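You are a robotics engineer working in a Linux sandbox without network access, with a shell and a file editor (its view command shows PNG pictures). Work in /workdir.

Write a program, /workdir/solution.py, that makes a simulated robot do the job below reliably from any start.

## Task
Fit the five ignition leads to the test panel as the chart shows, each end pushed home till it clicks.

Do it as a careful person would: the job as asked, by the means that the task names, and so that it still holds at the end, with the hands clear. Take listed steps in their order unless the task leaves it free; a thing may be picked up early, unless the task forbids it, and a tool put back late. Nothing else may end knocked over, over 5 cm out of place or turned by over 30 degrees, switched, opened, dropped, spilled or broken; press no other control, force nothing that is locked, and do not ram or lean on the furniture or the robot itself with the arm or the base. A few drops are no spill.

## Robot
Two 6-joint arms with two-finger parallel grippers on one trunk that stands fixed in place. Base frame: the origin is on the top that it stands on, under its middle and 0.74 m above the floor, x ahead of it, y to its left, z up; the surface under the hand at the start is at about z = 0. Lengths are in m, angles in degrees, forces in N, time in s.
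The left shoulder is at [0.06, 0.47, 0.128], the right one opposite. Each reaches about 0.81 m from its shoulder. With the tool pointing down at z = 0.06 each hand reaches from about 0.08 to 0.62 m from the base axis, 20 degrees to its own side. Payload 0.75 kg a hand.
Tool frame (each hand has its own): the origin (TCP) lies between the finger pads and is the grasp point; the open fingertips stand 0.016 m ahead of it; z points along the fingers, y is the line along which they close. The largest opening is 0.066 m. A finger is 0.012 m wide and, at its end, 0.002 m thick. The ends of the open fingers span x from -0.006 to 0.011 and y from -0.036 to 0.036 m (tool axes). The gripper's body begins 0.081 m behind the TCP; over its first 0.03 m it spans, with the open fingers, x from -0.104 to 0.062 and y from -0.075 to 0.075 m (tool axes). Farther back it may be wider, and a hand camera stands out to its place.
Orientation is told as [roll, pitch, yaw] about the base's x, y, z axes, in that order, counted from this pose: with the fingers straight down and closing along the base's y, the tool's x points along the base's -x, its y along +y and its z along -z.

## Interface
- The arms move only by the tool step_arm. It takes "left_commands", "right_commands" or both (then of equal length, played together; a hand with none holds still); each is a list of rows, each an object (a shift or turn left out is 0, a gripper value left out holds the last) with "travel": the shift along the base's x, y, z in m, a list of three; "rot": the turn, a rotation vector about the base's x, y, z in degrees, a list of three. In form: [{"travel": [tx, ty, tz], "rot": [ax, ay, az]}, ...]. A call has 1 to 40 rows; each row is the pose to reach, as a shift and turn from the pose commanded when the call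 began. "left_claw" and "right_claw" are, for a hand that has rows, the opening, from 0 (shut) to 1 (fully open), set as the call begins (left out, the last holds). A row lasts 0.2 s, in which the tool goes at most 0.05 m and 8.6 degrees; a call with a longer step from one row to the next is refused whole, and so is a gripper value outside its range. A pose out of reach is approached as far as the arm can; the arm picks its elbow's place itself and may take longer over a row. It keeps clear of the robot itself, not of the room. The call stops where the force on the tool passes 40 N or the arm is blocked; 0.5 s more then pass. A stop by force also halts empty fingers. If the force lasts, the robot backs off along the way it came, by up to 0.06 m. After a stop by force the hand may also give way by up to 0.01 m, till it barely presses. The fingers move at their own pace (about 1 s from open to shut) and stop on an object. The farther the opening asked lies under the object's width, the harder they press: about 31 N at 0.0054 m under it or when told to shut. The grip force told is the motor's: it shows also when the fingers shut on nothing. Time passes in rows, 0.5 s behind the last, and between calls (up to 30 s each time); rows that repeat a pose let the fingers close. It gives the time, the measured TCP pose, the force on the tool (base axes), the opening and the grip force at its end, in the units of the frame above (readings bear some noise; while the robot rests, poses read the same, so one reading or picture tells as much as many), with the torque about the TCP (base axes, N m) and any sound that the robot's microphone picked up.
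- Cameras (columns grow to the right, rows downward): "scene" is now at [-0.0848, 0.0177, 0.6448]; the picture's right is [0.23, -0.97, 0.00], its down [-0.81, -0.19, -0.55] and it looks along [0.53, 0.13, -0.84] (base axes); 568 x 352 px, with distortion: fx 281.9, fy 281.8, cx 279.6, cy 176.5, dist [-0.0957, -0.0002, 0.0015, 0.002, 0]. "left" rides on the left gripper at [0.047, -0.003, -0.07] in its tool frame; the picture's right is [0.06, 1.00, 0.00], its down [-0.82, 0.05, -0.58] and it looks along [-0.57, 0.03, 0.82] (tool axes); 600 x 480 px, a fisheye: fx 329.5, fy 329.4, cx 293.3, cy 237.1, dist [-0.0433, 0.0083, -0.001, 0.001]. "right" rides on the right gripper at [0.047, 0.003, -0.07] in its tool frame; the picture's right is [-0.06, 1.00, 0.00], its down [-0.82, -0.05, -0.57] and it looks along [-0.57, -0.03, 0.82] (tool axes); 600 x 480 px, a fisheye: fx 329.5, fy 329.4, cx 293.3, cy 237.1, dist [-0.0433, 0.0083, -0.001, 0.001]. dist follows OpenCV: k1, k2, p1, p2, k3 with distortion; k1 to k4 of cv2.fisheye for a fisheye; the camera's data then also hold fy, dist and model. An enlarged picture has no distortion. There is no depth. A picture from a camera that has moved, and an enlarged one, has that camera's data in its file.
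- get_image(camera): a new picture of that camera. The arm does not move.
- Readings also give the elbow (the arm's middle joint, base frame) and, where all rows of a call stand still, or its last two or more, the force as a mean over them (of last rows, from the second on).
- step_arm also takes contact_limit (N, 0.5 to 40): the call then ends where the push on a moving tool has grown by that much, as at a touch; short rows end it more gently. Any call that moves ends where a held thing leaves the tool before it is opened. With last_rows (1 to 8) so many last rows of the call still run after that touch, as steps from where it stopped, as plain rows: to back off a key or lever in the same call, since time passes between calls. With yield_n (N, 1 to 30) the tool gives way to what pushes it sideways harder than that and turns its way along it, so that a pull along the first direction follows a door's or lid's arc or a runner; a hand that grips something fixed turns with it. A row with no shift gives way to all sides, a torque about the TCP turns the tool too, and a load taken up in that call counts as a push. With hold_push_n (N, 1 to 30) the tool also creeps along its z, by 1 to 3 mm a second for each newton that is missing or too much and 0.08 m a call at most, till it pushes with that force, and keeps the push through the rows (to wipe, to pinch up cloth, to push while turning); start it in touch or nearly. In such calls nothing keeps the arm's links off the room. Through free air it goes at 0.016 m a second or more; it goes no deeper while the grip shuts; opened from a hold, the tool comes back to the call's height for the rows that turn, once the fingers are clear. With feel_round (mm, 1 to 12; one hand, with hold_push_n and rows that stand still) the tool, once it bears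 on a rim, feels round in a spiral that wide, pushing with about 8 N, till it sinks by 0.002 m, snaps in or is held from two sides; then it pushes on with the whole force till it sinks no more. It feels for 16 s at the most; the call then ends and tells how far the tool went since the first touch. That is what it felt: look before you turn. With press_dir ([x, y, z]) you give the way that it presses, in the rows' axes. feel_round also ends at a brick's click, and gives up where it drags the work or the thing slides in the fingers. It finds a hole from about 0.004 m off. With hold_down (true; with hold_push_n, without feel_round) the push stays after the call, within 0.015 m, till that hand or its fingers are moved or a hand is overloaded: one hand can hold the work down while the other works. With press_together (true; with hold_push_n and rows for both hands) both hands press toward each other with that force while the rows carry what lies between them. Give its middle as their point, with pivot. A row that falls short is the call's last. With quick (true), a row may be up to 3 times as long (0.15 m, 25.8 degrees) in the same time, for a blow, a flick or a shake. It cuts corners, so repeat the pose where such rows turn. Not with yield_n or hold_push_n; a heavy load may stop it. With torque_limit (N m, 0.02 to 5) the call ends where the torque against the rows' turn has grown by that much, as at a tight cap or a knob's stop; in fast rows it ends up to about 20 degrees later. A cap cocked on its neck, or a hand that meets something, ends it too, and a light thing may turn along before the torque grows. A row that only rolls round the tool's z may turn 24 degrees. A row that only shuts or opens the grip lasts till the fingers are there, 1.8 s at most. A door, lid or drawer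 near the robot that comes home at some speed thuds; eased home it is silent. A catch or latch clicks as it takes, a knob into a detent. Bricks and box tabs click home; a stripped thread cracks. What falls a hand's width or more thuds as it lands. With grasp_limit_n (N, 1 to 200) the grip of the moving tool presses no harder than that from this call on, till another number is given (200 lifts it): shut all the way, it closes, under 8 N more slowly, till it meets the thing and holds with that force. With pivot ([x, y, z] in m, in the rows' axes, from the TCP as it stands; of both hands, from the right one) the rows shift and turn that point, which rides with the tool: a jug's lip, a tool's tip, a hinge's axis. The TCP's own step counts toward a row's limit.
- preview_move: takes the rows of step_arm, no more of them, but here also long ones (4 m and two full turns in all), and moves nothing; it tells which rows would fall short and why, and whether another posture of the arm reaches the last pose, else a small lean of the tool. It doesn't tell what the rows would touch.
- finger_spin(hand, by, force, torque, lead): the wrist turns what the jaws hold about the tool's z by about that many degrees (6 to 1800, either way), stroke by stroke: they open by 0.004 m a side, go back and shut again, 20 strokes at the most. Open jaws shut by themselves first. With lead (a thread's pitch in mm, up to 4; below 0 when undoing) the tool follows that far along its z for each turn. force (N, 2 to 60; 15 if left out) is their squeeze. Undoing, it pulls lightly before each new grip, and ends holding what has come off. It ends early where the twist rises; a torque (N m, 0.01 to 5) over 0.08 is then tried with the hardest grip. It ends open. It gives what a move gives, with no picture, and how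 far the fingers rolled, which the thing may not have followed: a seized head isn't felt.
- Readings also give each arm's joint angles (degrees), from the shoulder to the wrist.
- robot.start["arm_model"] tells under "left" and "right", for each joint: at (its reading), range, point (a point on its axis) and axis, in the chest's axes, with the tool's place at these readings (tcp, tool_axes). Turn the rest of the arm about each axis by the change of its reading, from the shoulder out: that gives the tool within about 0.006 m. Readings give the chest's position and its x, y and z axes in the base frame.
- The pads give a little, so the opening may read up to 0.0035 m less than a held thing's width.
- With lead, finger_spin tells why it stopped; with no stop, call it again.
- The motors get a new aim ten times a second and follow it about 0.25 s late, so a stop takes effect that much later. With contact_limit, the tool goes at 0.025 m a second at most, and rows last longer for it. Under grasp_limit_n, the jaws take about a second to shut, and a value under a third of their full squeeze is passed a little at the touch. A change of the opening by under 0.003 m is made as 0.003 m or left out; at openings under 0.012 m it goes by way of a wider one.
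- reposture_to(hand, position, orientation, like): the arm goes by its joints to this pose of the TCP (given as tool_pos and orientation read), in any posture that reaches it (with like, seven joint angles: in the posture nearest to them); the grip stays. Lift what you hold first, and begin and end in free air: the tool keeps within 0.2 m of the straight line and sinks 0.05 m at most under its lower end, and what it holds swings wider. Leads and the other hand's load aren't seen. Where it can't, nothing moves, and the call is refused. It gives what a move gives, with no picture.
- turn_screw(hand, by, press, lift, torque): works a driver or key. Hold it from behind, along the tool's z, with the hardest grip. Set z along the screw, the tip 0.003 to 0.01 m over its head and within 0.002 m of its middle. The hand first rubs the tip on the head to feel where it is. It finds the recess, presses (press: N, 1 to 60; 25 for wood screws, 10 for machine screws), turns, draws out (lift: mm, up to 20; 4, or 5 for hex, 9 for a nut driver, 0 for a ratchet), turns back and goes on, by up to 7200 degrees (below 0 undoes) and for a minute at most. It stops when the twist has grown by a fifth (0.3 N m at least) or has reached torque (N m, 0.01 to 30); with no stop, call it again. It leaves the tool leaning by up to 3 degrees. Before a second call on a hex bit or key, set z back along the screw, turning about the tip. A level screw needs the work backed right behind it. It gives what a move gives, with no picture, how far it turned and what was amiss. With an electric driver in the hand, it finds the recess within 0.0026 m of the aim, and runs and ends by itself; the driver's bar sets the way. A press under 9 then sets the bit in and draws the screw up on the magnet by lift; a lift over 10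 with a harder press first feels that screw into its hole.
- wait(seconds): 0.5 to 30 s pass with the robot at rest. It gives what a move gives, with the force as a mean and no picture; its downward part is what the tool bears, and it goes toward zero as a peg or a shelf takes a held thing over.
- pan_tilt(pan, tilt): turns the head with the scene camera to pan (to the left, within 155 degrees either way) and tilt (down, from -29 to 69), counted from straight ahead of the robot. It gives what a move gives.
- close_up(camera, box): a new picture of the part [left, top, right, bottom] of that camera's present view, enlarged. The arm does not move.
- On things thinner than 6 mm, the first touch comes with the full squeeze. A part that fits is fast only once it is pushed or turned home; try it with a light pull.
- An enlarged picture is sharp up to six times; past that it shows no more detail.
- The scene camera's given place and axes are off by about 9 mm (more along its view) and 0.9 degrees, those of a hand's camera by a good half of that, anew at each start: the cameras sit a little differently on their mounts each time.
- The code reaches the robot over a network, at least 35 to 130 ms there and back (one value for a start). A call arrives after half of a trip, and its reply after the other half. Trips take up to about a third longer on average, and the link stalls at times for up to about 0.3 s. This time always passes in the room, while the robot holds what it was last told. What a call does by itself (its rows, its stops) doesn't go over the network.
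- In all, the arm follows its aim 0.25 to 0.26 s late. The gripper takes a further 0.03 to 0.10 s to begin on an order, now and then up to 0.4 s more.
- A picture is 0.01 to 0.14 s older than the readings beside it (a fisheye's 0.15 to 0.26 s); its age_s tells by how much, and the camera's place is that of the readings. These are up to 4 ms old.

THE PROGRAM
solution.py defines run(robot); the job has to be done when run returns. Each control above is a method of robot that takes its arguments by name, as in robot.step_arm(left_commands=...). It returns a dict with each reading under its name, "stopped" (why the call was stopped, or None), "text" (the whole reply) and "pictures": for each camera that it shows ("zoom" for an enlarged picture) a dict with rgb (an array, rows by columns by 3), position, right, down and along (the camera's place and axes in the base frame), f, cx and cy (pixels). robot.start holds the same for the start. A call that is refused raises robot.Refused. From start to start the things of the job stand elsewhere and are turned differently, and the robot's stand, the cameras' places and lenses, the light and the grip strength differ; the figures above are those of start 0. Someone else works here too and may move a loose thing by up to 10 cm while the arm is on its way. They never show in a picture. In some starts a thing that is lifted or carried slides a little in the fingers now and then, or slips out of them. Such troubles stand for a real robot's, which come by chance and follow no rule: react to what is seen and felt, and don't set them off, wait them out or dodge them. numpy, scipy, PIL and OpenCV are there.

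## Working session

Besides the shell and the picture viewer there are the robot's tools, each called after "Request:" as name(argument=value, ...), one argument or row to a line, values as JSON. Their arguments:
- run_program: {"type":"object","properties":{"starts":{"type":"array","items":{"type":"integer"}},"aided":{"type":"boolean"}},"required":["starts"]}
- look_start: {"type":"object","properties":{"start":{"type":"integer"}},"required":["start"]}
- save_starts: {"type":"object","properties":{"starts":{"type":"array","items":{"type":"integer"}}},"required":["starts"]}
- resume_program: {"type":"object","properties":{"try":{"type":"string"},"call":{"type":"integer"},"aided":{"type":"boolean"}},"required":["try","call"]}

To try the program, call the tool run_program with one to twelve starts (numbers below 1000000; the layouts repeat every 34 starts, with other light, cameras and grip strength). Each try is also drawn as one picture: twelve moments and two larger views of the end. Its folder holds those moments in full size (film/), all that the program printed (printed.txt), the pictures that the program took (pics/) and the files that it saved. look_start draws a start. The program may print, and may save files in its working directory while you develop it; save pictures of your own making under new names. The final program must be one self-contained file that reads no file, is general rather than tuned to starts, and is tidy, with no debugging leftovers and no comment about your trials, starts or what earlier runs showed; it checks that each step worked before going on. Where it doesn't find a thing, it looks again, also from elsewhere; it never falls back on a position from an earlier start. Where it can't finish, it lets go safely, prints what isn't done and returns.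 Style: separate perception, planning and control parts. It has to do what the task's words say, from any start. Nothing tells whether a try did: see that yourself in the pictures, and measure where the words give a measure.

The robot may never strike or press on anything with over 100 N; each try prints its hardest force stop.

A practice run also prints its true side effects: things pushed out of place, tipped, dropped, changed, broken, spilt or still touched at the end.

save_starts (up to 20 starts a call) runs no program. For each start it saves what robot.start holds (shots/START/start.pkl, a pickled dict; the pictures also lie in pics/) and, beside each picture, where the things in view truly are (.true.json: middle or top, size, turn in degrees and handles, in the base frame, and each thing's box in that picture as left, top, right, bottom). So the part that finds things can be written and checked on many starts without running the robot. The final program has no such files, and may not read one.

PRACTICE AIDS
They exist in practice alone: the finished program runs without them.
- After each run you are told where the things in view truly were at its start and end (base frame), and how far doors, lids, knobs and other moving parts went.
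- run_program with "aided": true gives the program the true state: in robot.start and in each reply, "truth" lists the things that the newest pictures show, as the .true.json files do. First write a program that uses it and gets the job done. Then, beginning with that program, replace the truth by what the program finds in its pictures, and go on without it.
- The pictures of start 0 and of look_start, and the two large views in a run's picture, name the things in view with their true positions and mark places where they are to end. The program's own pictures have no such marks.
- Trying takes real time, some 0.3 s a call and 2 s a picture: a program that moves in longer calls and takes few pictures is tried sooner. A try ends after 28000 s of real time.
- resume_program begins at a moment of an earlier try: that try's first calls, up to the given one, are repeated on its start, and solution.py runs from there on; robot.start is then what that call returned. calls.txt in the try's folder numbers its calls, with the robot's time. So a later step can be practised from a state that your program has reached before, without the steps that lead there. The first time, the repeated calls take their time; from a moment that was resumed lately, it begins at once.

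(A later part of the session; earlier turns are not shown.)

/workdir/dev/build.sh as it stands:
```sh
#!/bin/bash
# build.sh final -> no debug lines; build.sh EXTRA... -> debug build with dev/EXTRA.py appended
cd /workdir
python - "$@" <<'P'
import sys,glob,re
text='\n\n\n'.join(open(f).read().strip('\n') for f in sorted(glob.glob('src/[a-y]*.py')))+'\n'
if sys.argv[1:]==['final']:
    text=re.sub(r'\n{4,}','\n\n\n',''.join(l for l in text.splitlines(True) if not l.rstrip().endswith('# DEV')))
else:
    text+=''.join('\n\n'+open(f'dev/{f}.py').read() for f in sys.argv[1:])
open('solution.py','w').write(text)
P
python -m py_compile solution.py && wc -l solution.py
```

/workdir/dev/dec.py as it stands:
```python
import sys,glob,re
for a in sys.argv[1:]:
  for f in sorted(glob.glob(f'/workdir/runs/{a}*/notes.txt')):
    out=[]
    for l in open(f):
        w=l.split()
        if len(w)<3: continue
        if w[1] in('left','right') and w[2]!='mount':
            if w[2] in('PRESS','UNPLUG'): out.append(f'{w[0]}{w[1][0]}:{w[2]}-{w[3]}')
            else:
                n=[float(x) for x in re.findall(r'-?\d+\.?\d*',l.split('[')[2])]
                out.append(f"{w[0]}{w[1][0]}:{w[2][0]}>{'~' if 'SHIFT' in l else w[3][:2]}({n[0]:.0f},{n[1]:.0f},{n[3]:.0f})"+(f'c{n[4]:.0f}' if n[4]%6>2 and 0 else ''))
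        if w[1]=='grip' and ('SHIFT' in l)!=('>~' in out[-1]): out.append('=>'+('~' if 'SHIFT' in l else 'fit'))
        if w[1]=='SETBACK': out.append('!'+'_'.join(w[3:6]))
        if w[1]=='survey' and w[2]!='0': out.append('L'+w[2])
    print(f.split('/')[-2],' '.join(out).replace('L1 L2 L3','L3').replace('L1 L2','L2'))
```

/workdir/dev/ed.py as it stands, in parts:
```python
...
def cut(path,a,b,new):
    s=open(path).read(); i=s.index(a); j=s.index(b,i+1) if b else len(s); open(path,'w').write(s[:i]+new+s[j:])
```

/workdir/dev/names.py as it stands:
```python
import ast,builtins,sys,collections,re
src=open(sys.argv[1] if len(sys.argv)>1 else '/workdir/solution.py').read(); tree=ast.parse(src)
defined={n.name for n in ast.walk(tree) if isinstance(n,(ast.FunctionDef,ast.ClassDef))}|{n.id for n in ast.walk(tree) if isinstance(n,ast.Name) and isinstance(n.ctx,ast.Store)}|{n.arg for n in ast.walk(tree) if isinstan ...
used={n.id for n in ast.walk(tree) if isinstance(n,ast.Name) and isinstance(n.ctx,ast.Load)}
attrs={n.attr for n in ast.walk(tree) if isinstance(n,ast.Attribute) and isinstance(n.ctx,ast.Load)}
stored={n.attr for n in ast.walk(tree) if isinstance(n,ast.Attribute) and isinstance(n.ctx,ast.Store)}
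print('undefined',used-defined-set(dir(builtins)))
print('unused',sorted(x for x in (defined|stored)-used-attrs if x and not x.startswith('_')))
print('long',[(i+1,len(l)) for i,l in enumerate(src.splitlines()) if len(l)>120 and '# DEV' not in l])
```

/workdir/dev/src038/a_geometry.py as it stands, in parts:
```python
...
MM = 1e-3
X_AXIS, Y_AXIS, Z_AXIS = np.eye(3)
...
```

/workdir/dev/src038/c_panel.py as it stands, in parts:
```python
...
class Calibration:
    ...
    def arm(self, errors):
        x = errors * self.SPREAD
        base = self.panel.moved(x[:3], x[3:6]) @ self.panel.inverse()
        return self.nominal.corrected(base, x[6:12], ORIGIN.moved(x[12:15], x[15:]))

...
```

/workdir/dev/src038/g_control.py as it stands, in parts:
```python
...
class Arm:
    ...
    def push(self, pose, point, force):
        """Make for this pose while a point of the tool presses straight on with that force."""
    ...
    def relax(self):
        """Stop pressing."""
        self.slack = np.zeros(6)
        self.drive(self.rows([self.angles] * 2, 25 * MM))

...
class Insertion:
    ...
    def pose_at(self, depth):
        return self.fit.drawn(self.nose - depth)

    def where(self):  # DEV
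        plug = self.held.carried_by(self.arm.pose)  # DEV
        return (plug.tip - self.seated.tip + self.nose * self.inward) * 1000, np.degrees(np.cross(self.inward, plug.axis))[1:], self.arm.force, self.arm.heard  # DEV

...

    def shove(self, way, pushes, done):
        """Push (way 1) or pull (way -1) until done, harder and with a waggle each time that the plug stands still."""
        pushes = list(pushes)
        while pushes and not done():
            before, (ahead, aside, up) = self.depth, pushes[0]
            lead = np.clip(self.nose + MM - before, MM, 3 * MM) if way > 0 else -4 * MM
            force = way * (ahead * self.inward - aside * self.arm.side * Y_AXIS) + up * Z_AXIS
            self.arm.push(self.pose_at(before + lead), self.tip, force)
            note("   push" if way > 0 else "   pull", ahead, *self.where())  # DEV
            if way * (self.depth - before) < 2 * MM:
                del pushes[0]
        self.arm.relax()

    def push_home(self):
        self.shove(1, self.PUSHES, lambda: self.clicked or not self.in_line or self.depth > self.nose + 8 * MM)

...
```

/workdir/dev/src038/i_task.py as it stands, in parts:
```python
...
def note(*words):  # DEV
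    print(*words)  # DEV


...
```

Request:
run_program(
  starts=[306,307,308,309,310,311,312,313,314,315,316,326],
)

```text
start 306: the program ran to its end; ended at 665 s after 345 calls; force stops 0; side effects: none; picture: runs/038_start306/film.png
truly, at the start (base frame, m): orange plug lead middle [0.218, 0.046, 0.003]; orange tower plug middle [0.3, 0.136, 0.008], turned -52.0 degrees; spark plug boot middle [0.326, 0.103, 0.009], turned -52.0 degrees; orange plug lead middle [0.237, 0.258, 0.003]; orange tower plug middle [0.358, 0.281, 0.008], turned -89.0 degrees; spark plug boot middle [0.359, 0.239, 0.009], turned -89.0 degrees; orange plug lead middle [0.298, 0.442, 0.003]; orange tower plug middle [0.417, 0.413, 0.008], turned -113.0 degrees; spark plug boot middle [0.401, 0.375, 0.009], turned -113.0 degrees; orange plug lead middle [0.413, -0.412, 0.003]; orange tower plug middle [0.535, -0.426, 0.008], turned -106.0 degrees; spark plug boot middle [0.524, -0.466, 0.009], turned -106.0 degrees; grey coil lead middle [0.226, -0.186, 0.003]; grey tower plug middle [0.346, -0.175, 0.008], turned -95.0 degrees; grey tower plug middle [0.343, -0.217, 0.008], turned -95.0 degrees
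truly, at the end (base frame, m): orange plug lead middle [0.323, -0.034, 0.039]; orange tower plug middle [0.424, -0.114, 0.049], turned -92.0 degrees; spark plug boot middle [0.428, 0.043, 0.062], turned -89.0 degrees; orange plug lead middle [0.329, -0.007, 0.058]; orange tower plug middle [0.424, -0.095, 0.088], turned -92.0 degrees; spark plug boot middle [0.428, 0.085, 0.062], turned -89.0 degrees; orange plug lead middle [0.32, -0.066, 0.078]; orange tower plug middle [0.424, -0.134, 0.107], turned -96.0 degrees; spark plug boot middle [0.428, 0.001, 0.062], turned -90.0 degrees; orange plug lead middle [0.316, -0.095, 0.047]; orange tower plug middle [0.424, -0.154, 0.067], turned -91.0 degrees; spark plug boot middle [0.427, -0.041, 0.062], turned -89.0 degrees; grey coil lead middle [0.314, -0.164, 0.055]; grey tower plug middle [0.424, -0.213, 0.07], turned -91.0 degrees; grey tower plug middle [0.424, -0.125, 0.078], turned -89.0 degrees; ball bearing middle [0.245, -0.735, 0.007], turned -90.0 degrees
All five leads are fitted.
real 801 s, in calls 715 s, cpu 57 s

start 307: the program ran to its end; ended at 640 s after 334 calls; force stops 0; side effects: none; picture: runs/038_start307/film.png
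truly, at the start (base frame, m): orange plug lead middle [0.289, 0.076, 0.003]; orange tower plug middle [0.402, 0.125, 0.008], turned -76.0 degrees; spark plug boot middle [0.412, 0.085, 0.009], turned -76.0 degrees; orange plug lead middle [0.441, 0.292, 0.003]; orange tower plug middle [0.559, 0.326, 0.008], turned -84.0 degrees; spark plug boot middle [0.563, 0.284, 0.009], turned -84.0 degrees; orange plug lead middle [0.221, 0.34, 0.003]; orange tower plug middle [0.34, 0.369, 0.008], turned -86.0 degrees; spark plug boot middle [0.343, 0.327, 0.009], turned -86.0 degrees; orange plug lead middle [0.411, -0.337, 0.003]; orange tower plug middle [0.518, -0.278, 0.008], turned -71.0 degrees; spark plug boot middle [0.532, -0.318, 0.009], turned -71.0 degrees; grey coil lead middle [0.216, -0.241, 0.003]; grey tower plug middle [0.333, -0.272, 0.008], turned -115.0 degrees; grey tower plug middle [0.315, -0.311, 0.008], turned -115.0 degrees
truly, at the end (base frame, m): orange plug lead middle [0.323, -0.033, 0.039]; orange tower plug middle [0.422, -0.114, 0.049], turned -92.0 degrees; spark plug boot middle [0.428, 0.043, 0.062], turned -89.0 degrees; orange plug lead middle [0.328, -0.008, 0.058]; orange tower plug middle [0.424, -0.095, 0.089], turned -93.0 degrees; spark plug boot middle [0.427, 0.085, 0.062], turned -89.0 degrees; orange plug lead middle [0.32, -0.067, 0.08]; orange tower plug middle [0.424, -0.135, 0.107], turned -92.0 degrees; spark plug boot middle [0.428, 0.001, 0.062], turned -89.0 degrees; orange plug lead middle [0.317, -0.093, 0.045]; orange tower plug middle [0.423, -0.154, 0.067], turned -90.0 degrees; spark plug boot middle [0.428, -0.041, 0.062], turned -89.0 degrees; grey coil lead middle [0.313, -0.165, 0.056]; grey tower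 plug middle [0.423, -0.213, 0.07], turned -90.0 degrees; grey tower plug middle [0.424, -0.125, 0.078], turned -89.0 degrees; ball bearing middle [0.245, -0.735, 0.007], turned -90.0 degrees
All five leads are fitted.
real 760 s, in calls 680 s, cpu 57 s

start 308: the program ran to its end; ended at 874 s after 462 calls; force stops 0; side effects: none; picture: runs/038_start308/film.png
truly, at the start (base frame, m): orange plug lead middle [0.225, 0.312, 0.005]; orange tower plug middle [0.349, 0.297, 0.008], turned -108.0 degrees; spark plug boot middle [0.321, 0.23, 0.014], turned -120.0 degrees; orange plug lead middle [0.347, 0.253, 0.003]; orange tower plug middle [0.464, 0.28, 0.008], turned -90.0 degrees; spark plug boot middle [0.47, 0.244, 0.009], turned -84.0 degrees; orange plug lead middle [0.341, 0.338, 0.006]; orange tower plug middle [0.452, 0.386, 0.008], turned -72.0 degrees; spark plug boot middle [0.465, 0.347, 0.009], turned -72.0 degrees; orange plug lead middle [0.398, -0.182, 0.014]; orange tower plug middle [0.514, -0.214, 0.008], turned -114.0 degrees; spark plug boot middle [0.497, -0.252, 0.009], turned -113.0 degrees; grey coil lead middle [0.263, -0.267, 0.003]; grey tower plug middle [0.367, -0.205, 0.008], turned -69.0 degrees; grey tower plug middle [0.382, -0.244, 0.008], turned -69.0 degrees
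truly, at the end (base frame, m): orange plug lead middle [0.279, 0.092, 0.056]; orange tower plug middle [0.374, 0.005, 0.088], turned -92.0 degrees; spark plug boot middle [0.378, 0.185, 0.062], turned -89.0 degrees; orange plug lead middle [0.27, 0.031, 0.075]; orange tower plug middle [0.374, -0.036, 0.107], turned -91.0 degrees; spark plug boot middle [0.378, 0.101, 0.062], turned -90.0 degrees; orange plug lead middle [0.273, 0.064, 0.04]; orange tower plug middle [0.374, -0.014, 0.049], turned -91.0 degrees; spark plug boot middle [0.378, 0.143, 0.062], turned -90.0 degrees; orange plug lead middle [0.271, 0.005, 0.056]; orange tower plug middle [0.374, -0.054, 0.067], turned -91.0 degrees; spark plug boot middle [0.378, 0.059, 0.062], turned -90.0 degrees; grey coil lead middle [0.263, -0.064, 0.055]; grey tower plug middle [0.372, -0.113, 0.07], turned -91.0 degrees; grey tower plug middle [0.374, -0.025, 0.078], turned -89.0 degrees; short shaft middle [0.32, -0.667, 0.046], turned -90.0 degrees
All five leads are fitted.
real 963 s, in calls 849 s, cpu 88 s

start 309: the program ran to its end; ended at 606 s after 323 calls; force stops 0; side effects: none; picture: runs/038_start309/film.png
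truly, at the start (base frame, m): orange plug lead middle [0.191, 0.006, 0.003]; orange tower plug middle [0.285, 0.085, 0.008], turned -60.0 degrees; spark plug boot middle [0.306, 0.049, 0.009], turned -60.0 degrees; orange plug lead middle [0.235, 0.231, 0.003]; orange tower plug middle [0.357, 0.242, 0.008], turned -95.0 degrees; spark plug boot middle [0.354, 0.2, 0.009], turned -95.0 degrees; orange plug lead middle [0.32, 0.335, 0.003]; orange tower plug middle [0.431, 0.387, 0.008], turned -75.0 degrees; spark plug boot middle [0.442, 0.346, 0.009], turned -75.0 degrees; orange plug lead middle [0.284, -0.43, 0.003]; orange tower plug middle [0.396, -0.378, 0.008], turned -75.0 degrees; spark plug boot middle [0.407, -0.419, 0.009], turned -75.0 degrees; grey coil lead middle [0.153, -0.187, 0.003]; grey tower plug middle [0.274, -0.185, 0.008], turned -99.0 degrees; grey tower plug middle [0.268, -0.227, 0.008], turned -99.0 degrees
truly, at the end (base frame, m): orange plug lead middle [0.224, -0.034, 0.038]; orange tower plug middle [0.324, -0.114, 0.049], turned -92.0 degrees; spark plug boot middle [0.328, 0.043, 0.062], turned -89.0 degrees; orange plug lead middle [0.229, -0.007, 0.057]; orange tower plug middle [0.323, -0.095, 0.088], turned -93.0 degrees; spark plug boot middle [0.328, 0.085, 0.062], turned -89.0 degrees; orange plug lead middle [0.22, -0.067, 0.078]; orange tower plug middle [0.324, -0.135, 0.107], turned -92.0 degrees; spark plug boot middle [0.328, 0.001, 0.062], turned -90.0 degrees; orange plug lead middle [0.216, -0.094, 0.045]; orange tower plug middle [0.322, -0.154, 0.067], turned -91.0 degrees; spark plug boot middle [0.328, -0.041, 0.062], turned -90.0 degrees; grey coil lead middle [0.213, -0.164, 0.054]; grey tower plug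 middle [0.323, -0.213, 0.07], turned -91.0 degrees; grey tower plug middle [0.324, -0.125, 0.078], turned -89.0 degrees; short shaft middle [0.27, -0.767, 0.046], turned -90.0 degrees
All five leads are fitted.
real 734 s, in calls 649 s, cpu 56 s

start 310: the program ran to its end; ended at 619 s after 330 calls; force stops 0; side effects: none; picture: runs/038_start310/film.png
truly, at the start (base frame, m): orange plug lead middle [0.175, 0.183, 0.004]; orange tower plug middle [0.279, 0.245, 0.013], turned -70.0 degrees; spark plug boot middle [0.296, 0.211, 0.009], turned -68.0 degrees; orange plug lead middle [0.288, 0.27, 0.003]; orange tower plug middle [0.41, 0.281, 0.008], turned -94.0 degrees; spark plug boot middle [0.407, 0.241, 0.009], turned -95.0 degrees; orange plug lead middle [0.283, 0.463, 0.003]; orange tower plug middle [0.405, 0.452, 0.008], turned -105.0 degrees; spark plug boot middle [0.395, 0.412, 0.009], turned -105.0 degrees; orange plug lead middle [0.226, -0.292, 0.003]; orange tower plug middle [0.336, -0.347, 0.008], turned -127.0 degrees; spark plug boot middle [0.311, -0.381, 0.009], turned -127.0 degrees; grey coil lead middle [0.141, -0.18, 0.003]; grey tower plug middle [0.262, -0.189, 0.008], turned -104.0 degrees; grey tower plug middle [0.251, -0.229, 0.008], turned -104.0 degrees
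truly, at the end (base frame, m): orange plug lead middle [0.274, 0.016, 0.036]; orange tower plug middle [0.374, -0.064, 0.049], turned -92.0 degrees; spark plug boot middle [0.377, 0.093, 0.062], turned -89.0 degrees; orange plug lead middle [0.278, 0.042, 0.057]; orange tower plug middle [0.374, -0.046, 0.088], turned -92.0 degrees; spark plug boot middle [0.376, 0.135, 0.062], turned -89.0 degrees; orange plug lead middle [0.27, -0.016, 0.078]; orange tower plug middle [0.374, -0.085, 0.107], turned -93.0 degrees; spark plug boot middle [0.378, 0.051, 0.062], turned -89.0 degrees; orange plug lead middle [0.266, -0.044, 0.047]; orange tower plug middle [0.374, -0.104, 0.067], turned -91.0 degrees; spark plug boot middle [0.378, 0.009, 0.062], turned -90.0 degrees; grey coil lead middle [0.263, -0.115, 0.056]; grey tower plug middle [0.373, -0.163, 0.07], turned -91.0 degrees; grey tower plug middle [0.374, -0.075, 0.078], turned -89.0 degrees; short shaft middle [0.32, -0.717, 0.046], turned -90.0 degrees
All five leads are fitted.
real 742 s, in calls 661 s, cpu 57 s

start 311: the program ran to its end; ended at 689 s after 381 calls; force stops 0; side effects: none; picture: runs/038_start311/film.png
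truly, at the start (base frame, m): orange plug lead middle [0.215, 0.116, 0.003]; orange tower plug middle [0.337, 0.129, 0.008], turned -94.0 degrees; spark plug boot middle [0.335, 0.087, 0.009], turned -94.0 degrees; orange plug lead middle [0.438, 0.369, 0.007]; orange tower plug middle [0.542, 0.314, 0.008], turned -123.0 degrees; spark plug boot middle [0.519, 0.279, 0.009], turned -123.0 degrees; orange plug lead middle [0.339, 0.329, 0.003]; orange tower plug middle [0.449, 0.384, 0.008], turned -73.0 degrees; spark plug boot middle [0.461, 0.344, 0.009], turned -73.0 degrees; orange plug lead middle [0.28, -0.415, 0.003]; orange tower plug middle [0.403, -0.407, 0.008], turned -96.0 degrees; spark plug boot middle [0.398, -0.449, 0.009], turned -96.0 degrees; grey coil lead middle [0.266, -0.16, 0.003]; grey tower plug middle [0.375, -0.212, 0.008], turned -126.0 degrees; grey tower plug middle [0.35, -0.246, 0.008], turned -126.0 degrees
truly, at the end (base frame, m): orange plug lead middle [0.323, -0.035, 0.043]; orange tower plug middle [0.424, -0.114, 0.049], turned -92.0 degrees; spark plug boot middle [0.428, 0.043, 0.062], turned -89.0 degrees; orange plug lead middle [0.335, -0.008, 0.059]; orange tower plug middle [0.423, -0.095, 0.089], turned -92.0 degrees; spark plug boot middle [0.428, 0.085, 0.062], turned -89.0 degrees; orange plug lead middle [0.319, -0.066, 0.078]; orange tower plug middle [0.423, -0.135, 0.107], turned -96.0 degrees; spark plug boot middle [0.428, 0.001, 0.062], turned -90.0 degrees; orange plug lead middle [0.317, -0.095, 0.048]; orange tower plug middle [0.424, -0.154, 0.067], turned -91.0 degrees; spark plug boot middle [0.428, -0.041, 0.062], turned -90.0 degrees; grey coil lead middle [0.313, -0.164, 0.055]; grey tower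 plug middle [0.424, -0.213, 0.07], turned -91.0 degrees; grey tower plug middle [0.424, -0.125, 0.078], turned -90.0 degrees; ball bearing middle [0.245, -0.735, 0.007], turned -90.0 degrees
Setback at socket middle: the plug is not seen between the fingers
All five leads are fitted.
real 823 s, in calls 729 s, cpu 63 s

start 312: the program ran to its end; ended at 656 s after 355 calls; force stops 0; side effects: none; picture: runs/038_start312/film.png
truly, at the start (base frame, m): orange plug lead middle [0.226, 0.232, 0.003]; orange tower plug middle [0.333, 0.292, 0.008], turned -70.0 degrees; spark plug boot middle [0.347, 0.252, 0.009], turned -70.0 degrees; orange plug lead middle [0.398, 0.291, 0.003]; orange tower plug middle [0.49, 0.292, 0.008], turned -65.0 degrees; spark plug boot middle [0.508, 0.254, 0.009], turned -65.0 degrees; orange plug lead middle [0.422, 0.38, 0.003]; orange tower plug middle [0.544, 0.378, 0.008], turned -101.0 degrees; spark plug boot middle [0.537, 0.337, 0.009], turned -101.0 degrees; orange plug lead middle [0.376, -0.414, 0.003]; orange tower plug middle [0.457, -0.322, 0.008], turned -51.0 degrees; spark plug boot middle [0.484, -0.355, 0.009], turned -51.0 degrees; grey coil lead middle [0.414, -0.249, 0.003]; grey tower plug middle [0.526, -0.201, 0.008], turned -77.0 degrees; grey tower plug middle [0.535, -0.242, 0.008], turned -77.0 degrees
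truly, at the end (base frame, m): orange plug lead middle [0.323, 0.066, 0.04]; orange tower plug middle [0.423, -0.014, 0.049], turned -92.0 degrees; spark plug boot middle [0.428, 0.143, 0.062], turned -89.0 degrees; orange plug lead middle [0.337, 0.087, 0.066]; orange tower plug middle [0.424, 0.004, 0.088], turned -91.0 degrees; spark plug boot middle [0.428, 0.185, 0.062], turned -89.0 degrees; orange plug lead middle [0.317, 0.038, 0.079]; orange tower plug middle [0.424, -0.035, 0.107], turned -91.0 degrees; spark plug boot middle [0.427, 0.101, 0.062], turned -90.0 degrees; orange plug lead middle [0.317, 0.007, 0.045]; orange tower plug middle [0.424, -0.054, 0.067], turned -91.0 degrees; spark plug boot middle [0.428, 0.059, 0.062], turned -90.0 degrees; grey coil lead middle [0.313, -0.067, 0.057]; grey tower plug middle [0.423, -0.113, 0.07], turned -91.0 degrees; grey tower plug middle [0.424, -0.025, 0.078], turned -89.0 degrees; ball bearing middle [0.245, -0.635, 0.007], turned -90.0 degrees
All five leads are fitted.
real 813 s, in calls 706 s, cpu 73 s

start 313: the program ran to its end; ended at 734 s after 399 calls; force stops 0; side effects: none; picture: runs/038_start313/film.png
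truly, at the start (base frame, m): orange plug lead middle [0.175, 0.144, 0.003]; orange tower plug middle [0.298, 0.14, 0.008], turned -102.0 degrees; spark plug boot middle [0.289, 0.099, 0.009], turned -102.0 degrees; orange plug lead middle [0.363, 0.289, 0.01]; orange tower plug middle [0.481, 0.267, 0.008], turned -108.0 degrees; spark plug boot middle [0.468, 0.227, 0.009], turned -108.0 degrees; orange plug lead middle [0.245, 0.231, 0.003]; orange tower plug middle [0.366, 0.252, 0.008], turned -90.0 degrees; spark plug boot middle [0.365, 0.21, 0.009], turned -90.0 degrees; orange plug lead middle [0.271, -0.49, 0.003]; orange tower plug middle [0.363, -0.409, 0.008], turned -58.0 degrees; spark plug boot middle [0.385, -0.445, 0.009], turned -58.0 degrees; grey coil lead middle [0.343, -0.337, 0.003]; grey tower plug middle [0.454, -0.288, 0.008], turned -76.0 degrees; grey tower plug middle [0.464, -0.329, 0.008], turned -76.0 degrees
truly, at the end (base frame, m): orange plug lead middle [0.223, -0.035, 0.043]; orange tower plug middle [0.324, -0.114, 0.049], turned -92.0 degrees; spark plug boot middle [0.328, 0.043, 0.062], turned -89.0 degrees; orange plug lead middle [0.227, -0.067, 0.082]; orange tower plug middle [0.324, -0.135, 0.107], turned -92.0 degrees; spark plug boot middle [0.328, 0.001, 0.062], turned -89.0 degrees; orange plug lead middle [0.228, -0.007, 0.06]; orange tower plug middle [0.324, -0.095, 0.088], turned -92.0 degrees; spark plug boot middle [0.327, 0.085, 0.062], turned -89.0 degrees; orange plug lead middle [0.217, -0.094, 0.046]; orange tower plug middle [0.324, -0.154, 0.067], turned -91.0 degrees; spark plug boot middle [0.328, -0.041, 0.062], turned -89.0 degrees; grey coil lead middle [0.217, -0.163, 0.047]; grey tower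 plug middle [0.324, -0.125, 0.078], turned -90.0 degrees; grey tower plug middle [0.323, -0.212, 0.07], turned -92.0 degrees; short shaft middle [0.27, -0.767, 0.046], turned -90.0 degrees
All five leads are fitted.
real 876 s, in calls 770 s, cpu 72 s

start 314: the program ran to its end; ended at 586 s after 313 calls; force stops 0; side effects: none; picture: runs/038_start314/film.png
truly, at the start (base frame, m): orange plug lead middle [0.143, 0.124, 0.003]; orange tower plug middle [0.253, 0.177, 0.008], turned -74.0 degrees; spark plug boot middle [0.265, 0.137, 0.009], turned -74.0 degrees; orange plug lead middle [0.268, 0.29, 0.003]; orange tower plug middle [0.384, 0.33, 0.008], turned -81.0 degrees; spark plug boot middle [0.391, 0.289, 0.009], turned -81.0 degrees; orange plug lead middle [0.333, 0.394, 0.003]; orange tower plug middle [0.448, 0.439, 0.008], turned -78.0 degrees; spark plug boot middle [0.456, 0.397, 0.009], turned -78.0 degrees; orange plug lead middle [0.382, -0.37, 0.003]; orange tower plug middle [0.479, -0.296, 0.008], turned -62.0 degrees; spark plug boot middle [0.499, -0.333, 0.009], turned -62.0 degrees; grey coil lead middle [0.186, -0.176, 0.003]; grey tower plug middle [0.304, -0.147, 0.008], turned -86.0 degrees; grey tower plug middle [0.307, -0.189, 0.008], turned -86.0 degrees
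truly, at the end (base frame, m): orange plug lead middle [0.274, 0.015, 0.036]; orange tower plug middle [0.374, -0.064, 0.049], turned -91.0 degrees; spark plug boot middle [0.377, 0.093, 0.062], turned -89.0 degrees; orange plug lead middle [0.278, 0.043, 0.056]; orange tower plug middle [0.372, -0.045, 0.088], turned -92.0 degrees; spark plug boot middle [0.376, 0.135, 0.062], turned -89.0 degrees; orange plug lead middle [0.27, -0.019, 0.076]; orange tower plug middle [0.374, -0.085, 0.107], turned -91.0 degrees; spark plug boot middle [0.377, 0.051, 0.062], turned -90.0 degrees; orange plug lead middle [0.266, -0.045, 0.046]; orange tower plug middle [0.374, -0.104, 0.067], turned -91.0 degrees; spark plug boot middle [0.377, 0.009, 0.062], turned -90.0 degrees; grey coil lead middle [0.263, -0.115, 0.055]; grey tower plug middle [0.372, -0.163, 0.07], turned -91.0 degrees; grey tower plug middle [0.374, -0.075, 0.078], turned -89.0 degrees; short shaft middle [0.32, -0.717, 0.046], turned -90.0 degrees
All five leads are fitted.
real 711 s, in calls 635 s, cpu 56 s

start 315: the program ran to its end; ended at 628 s after 339 calls; force stops 0; side effects: none; picture: runs/038_start315/film.png
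truly, at the start (base frame, m): orange plug lead middle [0.125, 0.073, 0.003]; orange tower plug middle [0.247, 0.07, 0.008], turned -101.0 degrees; spark plug boot middle [0.239, 0.029, 0.009], turned -101.0 degrees; orange plug lead middle [0.249, 0.21, 0.003]; orange tower plug middle [0.372, 0.2, 0.008], turned -104.0 degrees; spark plug boot middle [0.361, 0.16, 0.009], turned -104.0 degrees; orange plug lead middle [0.333, 0.344, 0.003]; orange tower plug middle [0.447, 0.299, 0.008], turned -121.0 degrees; spark plug boot middle [0.426, 0.263, 0.009], turned -121.0 degrees; orange plug lead middle [0.293, -0.413, 0.003]; orange tower plug middle [0.413, -0.386, 0.008], turned -87.0 degrees; spark plug boot middle [0.415, -0.428, 0.009], turned -87.0 degrees; grey coil lead middle [0.123, -0.226, 0.003]; grey tower plug middle [0.243, -0.212, 0.008], turned -93.0 degrees; grey tower plug middle [0.241, -0.254, 0.008], turned -93.0 degrees
truly, at the end (base frame, m): orange plug lead middle [0.223, -0.034, 0.038]; orange tower plug middle [0.324, -0.114, 0.049], turned -92.0 degrees; spark plug boot middle [0.328, 0.043, 0.062], turned -90.0 degrees; orange plug lead middle [0.229, -0.007, 0.058]; orange tower plug middle [0.324, -0.095, 0.088], turned -93.0 degrees; spark plug boot middle [0.328, 0.085, 0.062], turned -89.0 degrees; orange plug lead middle [0.22, -0.067, 0.079]; orange tower plug middle [0.324, -0.135, 0.107], turned -91.0 degrees; spark plug boot middle [0.328, 0.001, 0.062], turned -89.0 degrees; orange plug lead middle [0.216, -0.094, 0.047]; orange tower plug middle [0.323, -0.154, 0.067], turned -90.0 degrees; spark plug boot middle [0.328, -0.041, 0.062], turned -89.0 degrees; grey coil lead middle [0.213, -0.165, 0.055]; grey tower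 plug middle [0.324, -0.213, 0.07], turned -90.0 degrees; grey tower plug middle [0.324, -0.125, 0.078], turned -89.0 degrees; short shaft middle [0.27, -0.767, 0.046], turned -90.0 degrees
All five leads are fitted.
real 772 s, in calls 677 s, cpu 57 s

start 316: the program ran to its end; ended at 667 s after 349 calls; force stops 0; side effects: none; picture: runs/038_start316/film.png
truly, at the start (base frame, m): orange plug lead middle [0.254, 0.138, 0.003]; orange tower plug middle [0.377, 0.144, 0.008], turned -97.0 degrees; spark plug boot middle [0.372, 0.102, 0.009], turned -97.0 degrees; orange plug lead middle [0.424, 0.308, 0.003]; orange tower plug middle [0.548, 0.308, 0.008], turned -107.0 degrees; spark plug boot middle [0.536, 0.268, 0.009], turned -107.0 degrees; orange plug lead middle [0.347, 0.425, 0.003]; orange tower plug middle [0.459, 0.375, 0.008], turned -124.0 degrees; spark plug boot middle [0.436, 0.34, 0.009], turned -124.0 degrees; orange plug lead middle [0.449, -0.262, 0.012]; orange tower plug middle [0.538, -0.344, 0.007], turned -142.0 degrees; spark plug boot middle [0.55, -0.308, 0.009], turned -124.0 degrees; grey coil lead middle [0.28, -0.197, 0.003]; grey tower plug middle [0.395, -0.237, 0.008], turned -118.0 degrees; grey tower plug middle [0.373, -0.275, 0.008], turned -120.0 degrees
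truly, at the end (base frame, m): orange plug lead middle [0.321, -0.034, 0.044]; orange tower plug middle [0.423, -0.114, 0.049], turned -92.0 degrees; spark plug boot middle [0.427, 0.043, 0.062], turned -89.0 degrees; orange plug lead middle [0.328, -0.008, 0.059]; orange tower plug middle [0.423, -0.095, 0.088], turned -93.0 degrees; spark plug boot middle [0.428, 0.085, 0.062], turned -89.0 degrees; orange plug lead middle [0.319, -0.065, 0.08]; orange tower plug middle [0.423, -0.135, 0.107], turned -95.0 degrees; spark plug boot middle [0.428, 0.001, 0.062], turned -90.0 degrees; orange plug lead middle [0.322, -0.106, 0.052]; orange tower plug middle [0.424, -0.154, 0.067], turned -91.0 degrees; spark plug boot middle [0.427, -0.041, 0.062], turned -89.0 degrees; grey coil lead middle [0.313, -0.166, 0.056]; grey tower plug middle [0.424, -0.213, 0.07], turned -90.0 degrees; grey tower plug middle [0.423, -0.125, 0.078], turned -89.0 degrees; ball bearing middle [0.245, -0.735, 0.007], turned -90.0 degrees
All five leads are fitted.
real 801 s, in calls 705 s, cpu 65 s

start 326: the program ran to its end; ended at 624 s after 341 calls; force stops 0; side effects: none; picture: runs/038_start326/film.png
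truly, at the start (base frame, m): orange plug lead middle [0.273, 0.276, 0.003]; orange tower plug middle [0.394, 0.299, 0.008], turned -89.0 degrees; spark plug boot middle [0.395, 0.257, 0.009], turned -89.0 degrees; orange plug lead middle [0.447, 0.472, 0.007]; orange tower plug middle [0.546, 0.41, 0.008], turned -127.0 degrees; spark plug boot middle [0.522, 0.376, 0.009], turned -126.0 degrees; orange plug lead middle [0.351, 0.41, 0.003]; orange tower plug middle [0.44, 0.495, 0.008], turned -56.0 degrees; spark plug boot middle [0.463, 0.46, 0.009], turned -56.0 degrees; orange plug lead middle [0.325, -0.257, 0.003]; orange tower plug middle [0.445, -0.231, 0.008], turned -87.0 degrees; spark plug boot middle [0.447, -0.273, 0.009], turned -87.0 degrees; grey coil lead middle [0.34, -0.104, 0.003]; grey tower plug middle [0.456, -0.136, 0.008], turned -115.0 degrees; grey tower plug middle [0.438, -0.174, 0.008], turned -115.0 degrees; short shaft middle [0.37, -0.617, 0.046], turned -90.0 degrees
truly, at the end (base frame, m): orange plug lead middle [0.324, 0.116, 0.04]; orange tower plug middle [0.424, 0.036, 0.049], turned -91.0 degrees; spark plug boot middle [0.428, 0.193, 0.062], turned -89.0 degrees; orange plug lead middle [0.333, 0.144, 0.064]; orange tower plug middle [0.423, 0.055, 0.088], turned -92.0 degrees; spark plug boot middle [0.427, 0.235, 0.062], turned -89.0 degrees; orange plug lead middle [0.339, 0.114, 0.08]; orange tower plug middle [0.423, 0.014, 0.107], turned 88.0 degrees; spark plug boot middle [0.428, 0.151, 0.062], turned -89.0 degrees; orange plug lead middle [0.316, 0.057, 0.049]; orange tower plug middle [0.424, -0.004, 0.067], turned -91.0 degrees; spark plug boot middle [0.428, 0.109, 0.062], turned -89.0 degrees; grey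 coil lead middle [0.311, -0.018, 0.06]; grey tower plug middle [0.423, -0.063, 0.07], turned -91.0 degrees; grey tower plug middle [0.423, 0.024, 0.078], turned -89.0 degrees; ball bearing middle [0.245, -0.585, 0.007], turned -90.0 degrees
All five leads are fitted.
real 770 s, in calls 689 s, cpu 56 s
```

```bash
cd /workdir && for r in 314 307 309; do echo == $r; grep "  fit \|snap\|pop" runs/038_start$r/notes.txt | cut -c1-100 | awk '/fit/{s=$3;next}{print s,$0}'; done; python dev/dec.py 038 | cut -c1-420; grep -h wiring runs/038*/notes.txt | awk '{print $NF}' | sort -n | tail -5
```

```text
== 314
2 [49]    push 14 [22.8  0.8 -0. ] [-0.5 -0.2] [-21.3   8.8   2. ] snap
blue [75]    push 10 [14.1  1.  -0.7] [-0.4 -0.2] [-16.8  13.6  -0.4] snap
green [101]    push 14 [14.8  0.4  0.4] [-0.5  0.6] [-18.2  -3.8  -0.9] snap
4 [129]    push 18 [22.5 -0.3 -0.1] [-0.5 -0.4] [-21.1  -7.6  -1.3] snap
coil [170]    push 10 [13.3  0.1  0.1] [-0.4 -0. ] [-15.8  -5.9   0.9] snap
middle [195]    push 10 [14.2 -0.   0.2] [-0.1  0.2] [-15.7  -8.9  -0.4] snap
1 [221]    push 18 [22.3  0.7 -0.3] [-0.2 -0.3] [-21.8   5.5  -0.5] snap
white [248]    push 14 [12.1  0.7  0.1] [-0.4 -0.2] [-18.4   8.7  -1.3] snap
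3 [280]    push 22 [23.1  0.3  0.5] [-0.7 -0.2] [-26.1   8.9  -5.1] snap
yellow [306]    push 14 [14.   0.7  0. ] [-0.2  0.3] [-20.9   8.1   6.5] snap
== 307
2 [55]    push 18 [22.7  0.  -0.4] [-0.3 -0.3] [-23.1   5.3  -1.1] snap
blue [86]    push 14 [12.6 -0.4 -1. ] [-0.3 -0.3] [-23.7  14.7   6.2] snap
green [132]    push 18 [13.8  1.  -0.3] [-0.5  0.7] [-19.6  -2.1  -1.9] snap
4 [159]    push 18 [23.1  1.1 -0.5] [-0.5  0.5] [-22.   -6.5  -0.4] snap
coil [184]    push 14 [13.5  0.6 -0.1] [-0.2  1. ] [-17.4  -2.2  -2.2] snap
middle [210]    push 18 [14.1  1.2 -0.1] [-0.2  0.6] [-20.5  -3.6  -1.4] snap
1 [236]    push 14 [22.2  0.1 -0.6] [ 0.  -0.4] [-22.6   8.6   0.6] snap
white [267]    push 22 [13.9  0.4  0.7] [-0.6 -0.2] [-23.1   7.3  -3.5] snap
3 [296]    push 18 [22.3  0.3 -0.5] [-0.2  0.1] [-21.9   5.7  -1.3] snap
yellow [327]    push 18 [14.1  0.4  0.1] [-0.1 -0. ] [-20.7   8.    1.1] snap
== 309
2 [52]    push 18 [22.8  0.3  0. ] [-0.6 -0.1] [-23.1   8.3   0.3] snap
blue [85]    push 24 [14.   0.3  0. ] [-0.5 -0.3] [ 1.1 -1.2  0.8] snap
green [110]    push 10 [13.5 -0.1  0.5] [-0.4 -0.1] [-15.2  -7.2   1.1] snap
4 [137]    push 18 [24.6 -1.3  0.9] [-0.7 -0.1] [-20.3  -5.9   0.8] snap
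coil [178]    push 14 [12.7 -0.4  0.1] [-0.1  0. ] [-19.8  -6.6   2.1] snap
middle [202]    push 10 [14.6 -0.5  1.2] [-0.3 -0.2] [-14.9  -6.1   2.9] snap
1 [229]    push 18 [23.1  0.1 -0.4] [-0.1 -0.7] [-21.6   4.4  -2.9] snap
white [255]    push 14 [13.3  0.2  0.3] [-0.6 -0.2] [-15.4   3.9  -1.1] snap
3 [288]    push 18 [23.  -0.  -0.1] [-0.5 -0.5] [-21.4   8.   -1.2] snap
yellow [316]    push 14 [14.1  0.2  0.1] [-0.5  0.2] [-17.2   4.1   3.4] snap
038_start306 [31]l:b>2(-77,248,36) [61]l:o>bl(-85,317,54) [90]r:o>gr(131,-309,-17) [117]r:b>4(-104,-243,-64) [146]r:g>~(-63,-95,-5) [162]r:g>co(-51,-43,20) [198]r:g>mi(-65,-224,-51) [224]l:b>1(-37,368,3) [252]l:o>wh(-91,368,58) [280]l:b>3(2,491,-20) [317]l:o>ye(-106,311,65)
038_start307 [31]l:b>2(13,220,17) [63]l:o>bl(-12,267,26) [95]r:b>~(135,-187,14) [114]r:o>gr(6,-307,-31) [140]r:b>4(-68,-246,-52) [167]r:g>co(-76,-158,-24) [192]r:g>mi(-56,-222,-44) [218]l:b>1(168,413,9) [244]l:o>wh(-40,340,39) [276]l:b>3(-54,457,8) [305]l:o>ye(-129,320,74)
038_start308 L3 [54]l:b>2(120,385,21) [81]l:o>bl(-84,380,66) L3 [124]r:o>gr(159,-199,-24) [149]r:b>4(-34,-132,-30) L3 [196]r:g>co(-1,-158,27) [221]r:g>mi(-40,-207,-38) L3 [260]l:b>1(-25,244,-28) =>~ L3 [292]l:o>~(-19,325,-7) L3 [324]l:b>1(-34,546,62) [352]l:o>wh(-96,398,63) L3 [391]l:o>~(110,306,2) [407]l:b>3(80,344,-29) [434]l:o>ye(-109,295,66)
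038_start309 [31]l:b>2(6,190,29) [60]l:o>bl(5,242,14) [94]r:o>gr(89,-249,14) [118]r:b>4(-101,-248,-65) [145]r:g>~(-38,-106,-9) [161]r:g>co(-28,-60,16) [186]r:g>mi(-60,-238,-47) [210]l:b>1(58,325,-2) [237]l:o>wh(-38,338,38) [264]l:b>3(146,483,18) [296]l:o>ye(-129,305,72)
038_start310 [32]l:b>2(-53,300,22) [61]l:o>bl(-85,346,54) =>~ [79]l:o>bl(-67,319,50) [117]r:o>gr(-23,-286,-35) [143]r:b>4(-86,-245,-53) [175]r:g>co(-95,-119,-12) [200]r:g>mi(-55,-220,-43) [225]l:b>1(62,316,-2) [252]l:o>wh(-41,338,39) [279]l:b>3(46,482,-11) [306]l:o>ye(-104,296,63)
038_start311 [33]l:b>2(-62,212,-3) [67]l:o>bl(-39,293,38) [98]r:o>gr(-3,-286,-6) [123]r:b>4(-79,-236,-57) [152]r:g>co(-34,-102,-34) [177]r:g>mi(-11,-186,-25) !plug_is_not [200]r:g>mi(-81,-228,-56) [227]l:b>1(119,390,-30) [257]l:o>wh(-47,366,47) [298]l:o>~(44,436,-16) [318]l:b>3(58,481,27) [354]l:o>ye(-100,282,63)
038_start312 [31]l:b>2(-50,290,21) [57]l:o>bl(-74,328,42) [83]r:o>gr(46,-285,39) [108]r:b>4(7,-246,-34) =>~ [126]r:b>4(-135,-213,-73) [160]r:g>co(122,-176,1) [185]r:g>mi(-45,-224,-37) [212]l:o>~(85,329,27) [234]l:b>1(18,390,-14) L3 [276]l:o>wh(11,424,67) [305]l:b>3(134,367,4) [332]l:o>ye(-110,300,66)
038_start313 L3 [45]l:b>2(-9,219,-12) [76]l:o>bl(-19,275,29) L1 [108]r:o>gr(53,-276,30) [134]r:b>4(2,-239,-39) =>~ [153]r:b>4(-78,-229,-58) L3 [194]r:g>co(145,-209,-1) [219]r:g>mi(-14,-166,-48) [244]l:b>1(70,337,2) [270]l:o>wh(-52,342,44) [302]l:b>3(168,341,-18) [345]l:o>ye(-120,286,69) [385]r:PRESS-yellow
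038_start314 [31]l:b>2(-83,222,16) [57]l:o>bl(-68,311,49) [84]r:o>gr(121,-212,26) [109]r:b>4(-99,-186,-59) [138]r:g>~(-49,-114,3) [154]r:g>co(-45,-62,24) [178]r:g>mi(-55,-240,-43) [203]l:b>1(45,371,11) [229]l:o>wh(-64,352,48) [257]l:b>3(111,483,15) [288]l:o>ye(-132,328,75)
038_start315 [31]l:o>~(-60,192,-10) [47]l:b>2(-57,147,-13) [76]l:o>bl(-44,294,42) [110]r:o>gr(106,-261,3) [135]r:b>4(-30,-202,-38) [166]r:g>co(-64,-89,-2) [192]r:g>mi(1,-169,-18) [219]l:b>1(64,278,-12) [247]l:o>wh(-49,343,43) [278]l:b>3(124,374,-28) [313]l:o>ye(-114,297,67)
038_start316 L3 [45]l:b>2(-24,225,-6) [72]l:o>bl(-29,286,33) L3 [117]r:o>gr(125,-240,-53) [142]r:b>4(-37,-174,-54) [170]r:g>co(-15,-124,-28) [196]r:g>mi(-38,-210,-38) [222]l:b>1(141,387,-14) [251]l:o>wh(-55,337,41) [287]l:b>3(36,452,-31) [319]l:o>ye(-89,309,60)
038_start326 [34]l:b>2(1,235,2) [62]l:o>bl(-26,286,32) [89]r:o>gr(39,-255,2) [115]r:b>4(-48,-217,-52) [156]l:PRESS-4 [172]r:g>co(50,-171,-26) [198]r:g>mi(-38,-211,-37) [227]l:b>1(123,340,-33) L1 [259]l:o>wh(-76,423,55) [283]l:b>3(-74,399,106) [311]l:o>ye(-229,263,159)
0.2
0.5
0.6
2.1
2.2
```

```bash
cd /workdir && python - <<'E'
import sys,re; sys.path.insert(0,'dev')
from ed import *
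p='src/g_control.py'
cut(p,'    def shove(','    def push_home(','''    def stroke(self, way, ahead, aside, up):
        lead = np.clip(self.nose + MM - self.depth, MM, 3 * MM) if way > 0 else -4 * MM
        force = way * (ahead * self.inward - aside * self.arm.side * Y_AXIS) + up * Z_AXIS
        self.arm.push(self.pose_at(self.depth + lead), self.tip, force)
        note("   push" if way > 0 else "   pull", ahead, *self.where())  # DEV

    def shove(self, way, pushes, done):
        """Push (way 1) or pull (way -1) until done, harder and with a waggle each time that the plug stands still."""
        pushes = list(pushes)
        while pushes and not done():
            before = self.depth
            self.stroke(way, *pushes[0])
            if way > 0 and self.clicked and self.depth < self.nose + MM:     # the click comes just before the seat
                self.stroke(way, *pushes[0])
            if way * (self.depth - before) < 2 * MM:
                del pushes[0]
        self.arm.relax()

''')
E
sed -n '/^\[177\]/,/^\[200\]/p' runs/038_start311/notes.txt | cut -c1-120 | head -30; python dev/pics.py 4 0.7 038_start311:178-196
```

```text
[177] survey 0 5 plugs [2, 2, 4] [26.7]
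[177] right grey middle [ -10.6 -185.7    7.5] -25  0.6
[179]     rating 0.74 0.84
[179]   lying [-4.   2.8  1.1] 0 [ 381.8 -301.     8.6]
[181]     rating 0.73 0.9
[181]   lying [0.  0.  0.2] 0 [ 381.9 -301.     8.8]
[181]   grip 33 0 0.031 [5. 5.] 0.0 0.29 
[183]   down [-1.5  1.   0.6] [-5.2 -2.4 10.1]
[184]   shut 0.0128
[187]     rating 0.45 0.47
[189]     rating 0.46 0.5
[191]     rating 0.45 0.5
[196] SETBACK the plug is not seen between the fingers
[198]     gap middle 0.14 1 True
[200] survey 0 5 plugs [2, 2, 2] [28.9]
```

View /workdir/view/m1.png

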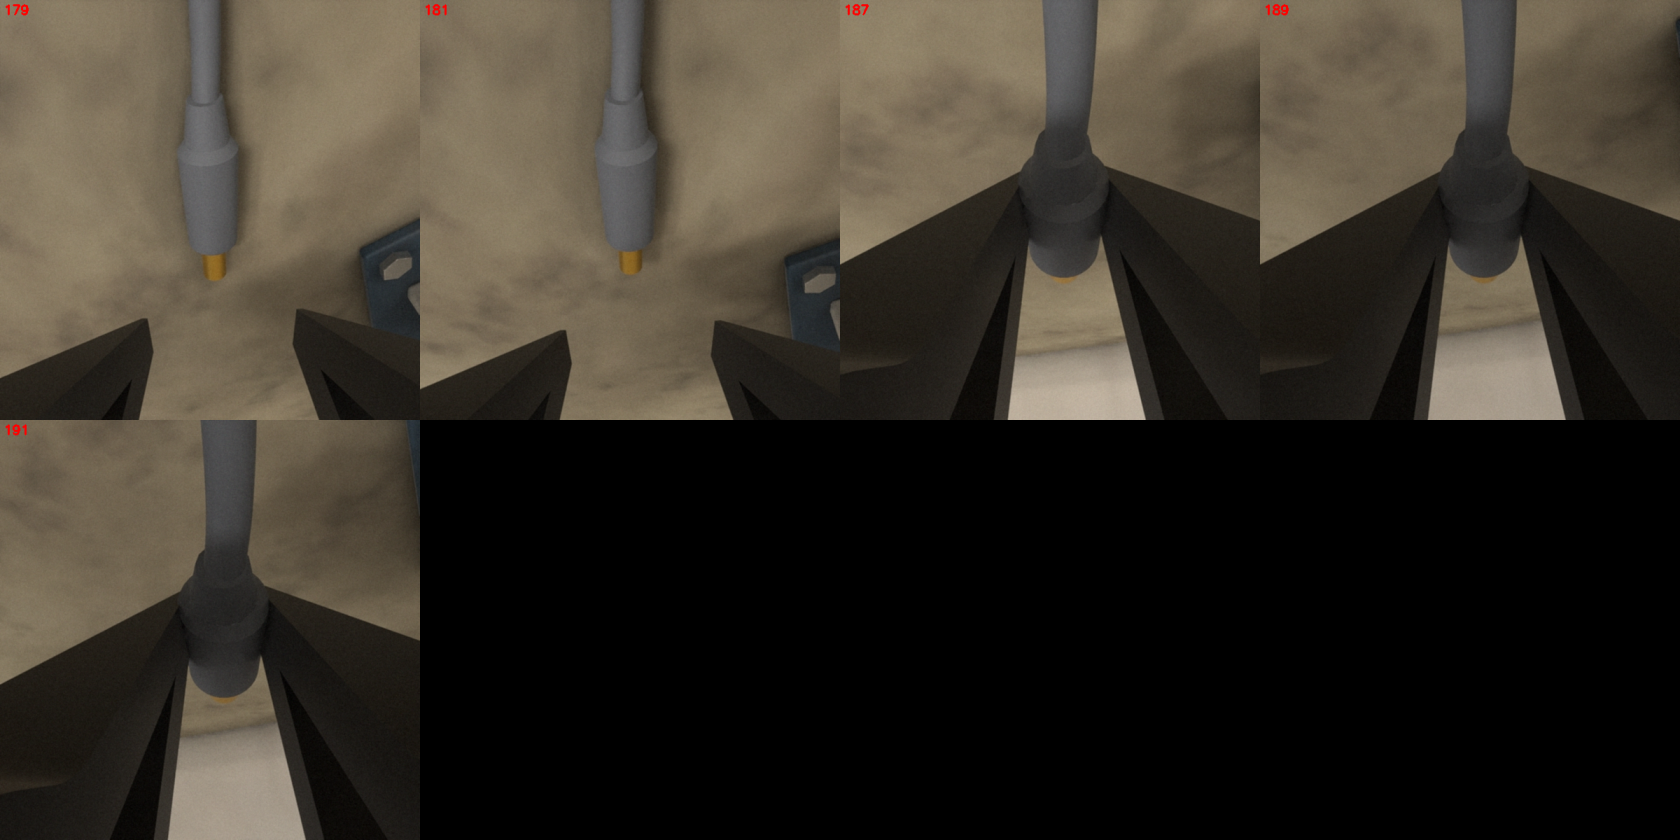

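```bash
cd /workdir && dev/build.sh logproxy && python dev/names.py && cp -r src dev/src039
```

```text
2421 solution.py
undefined set()
unused []
long [(2421, 148)]
```

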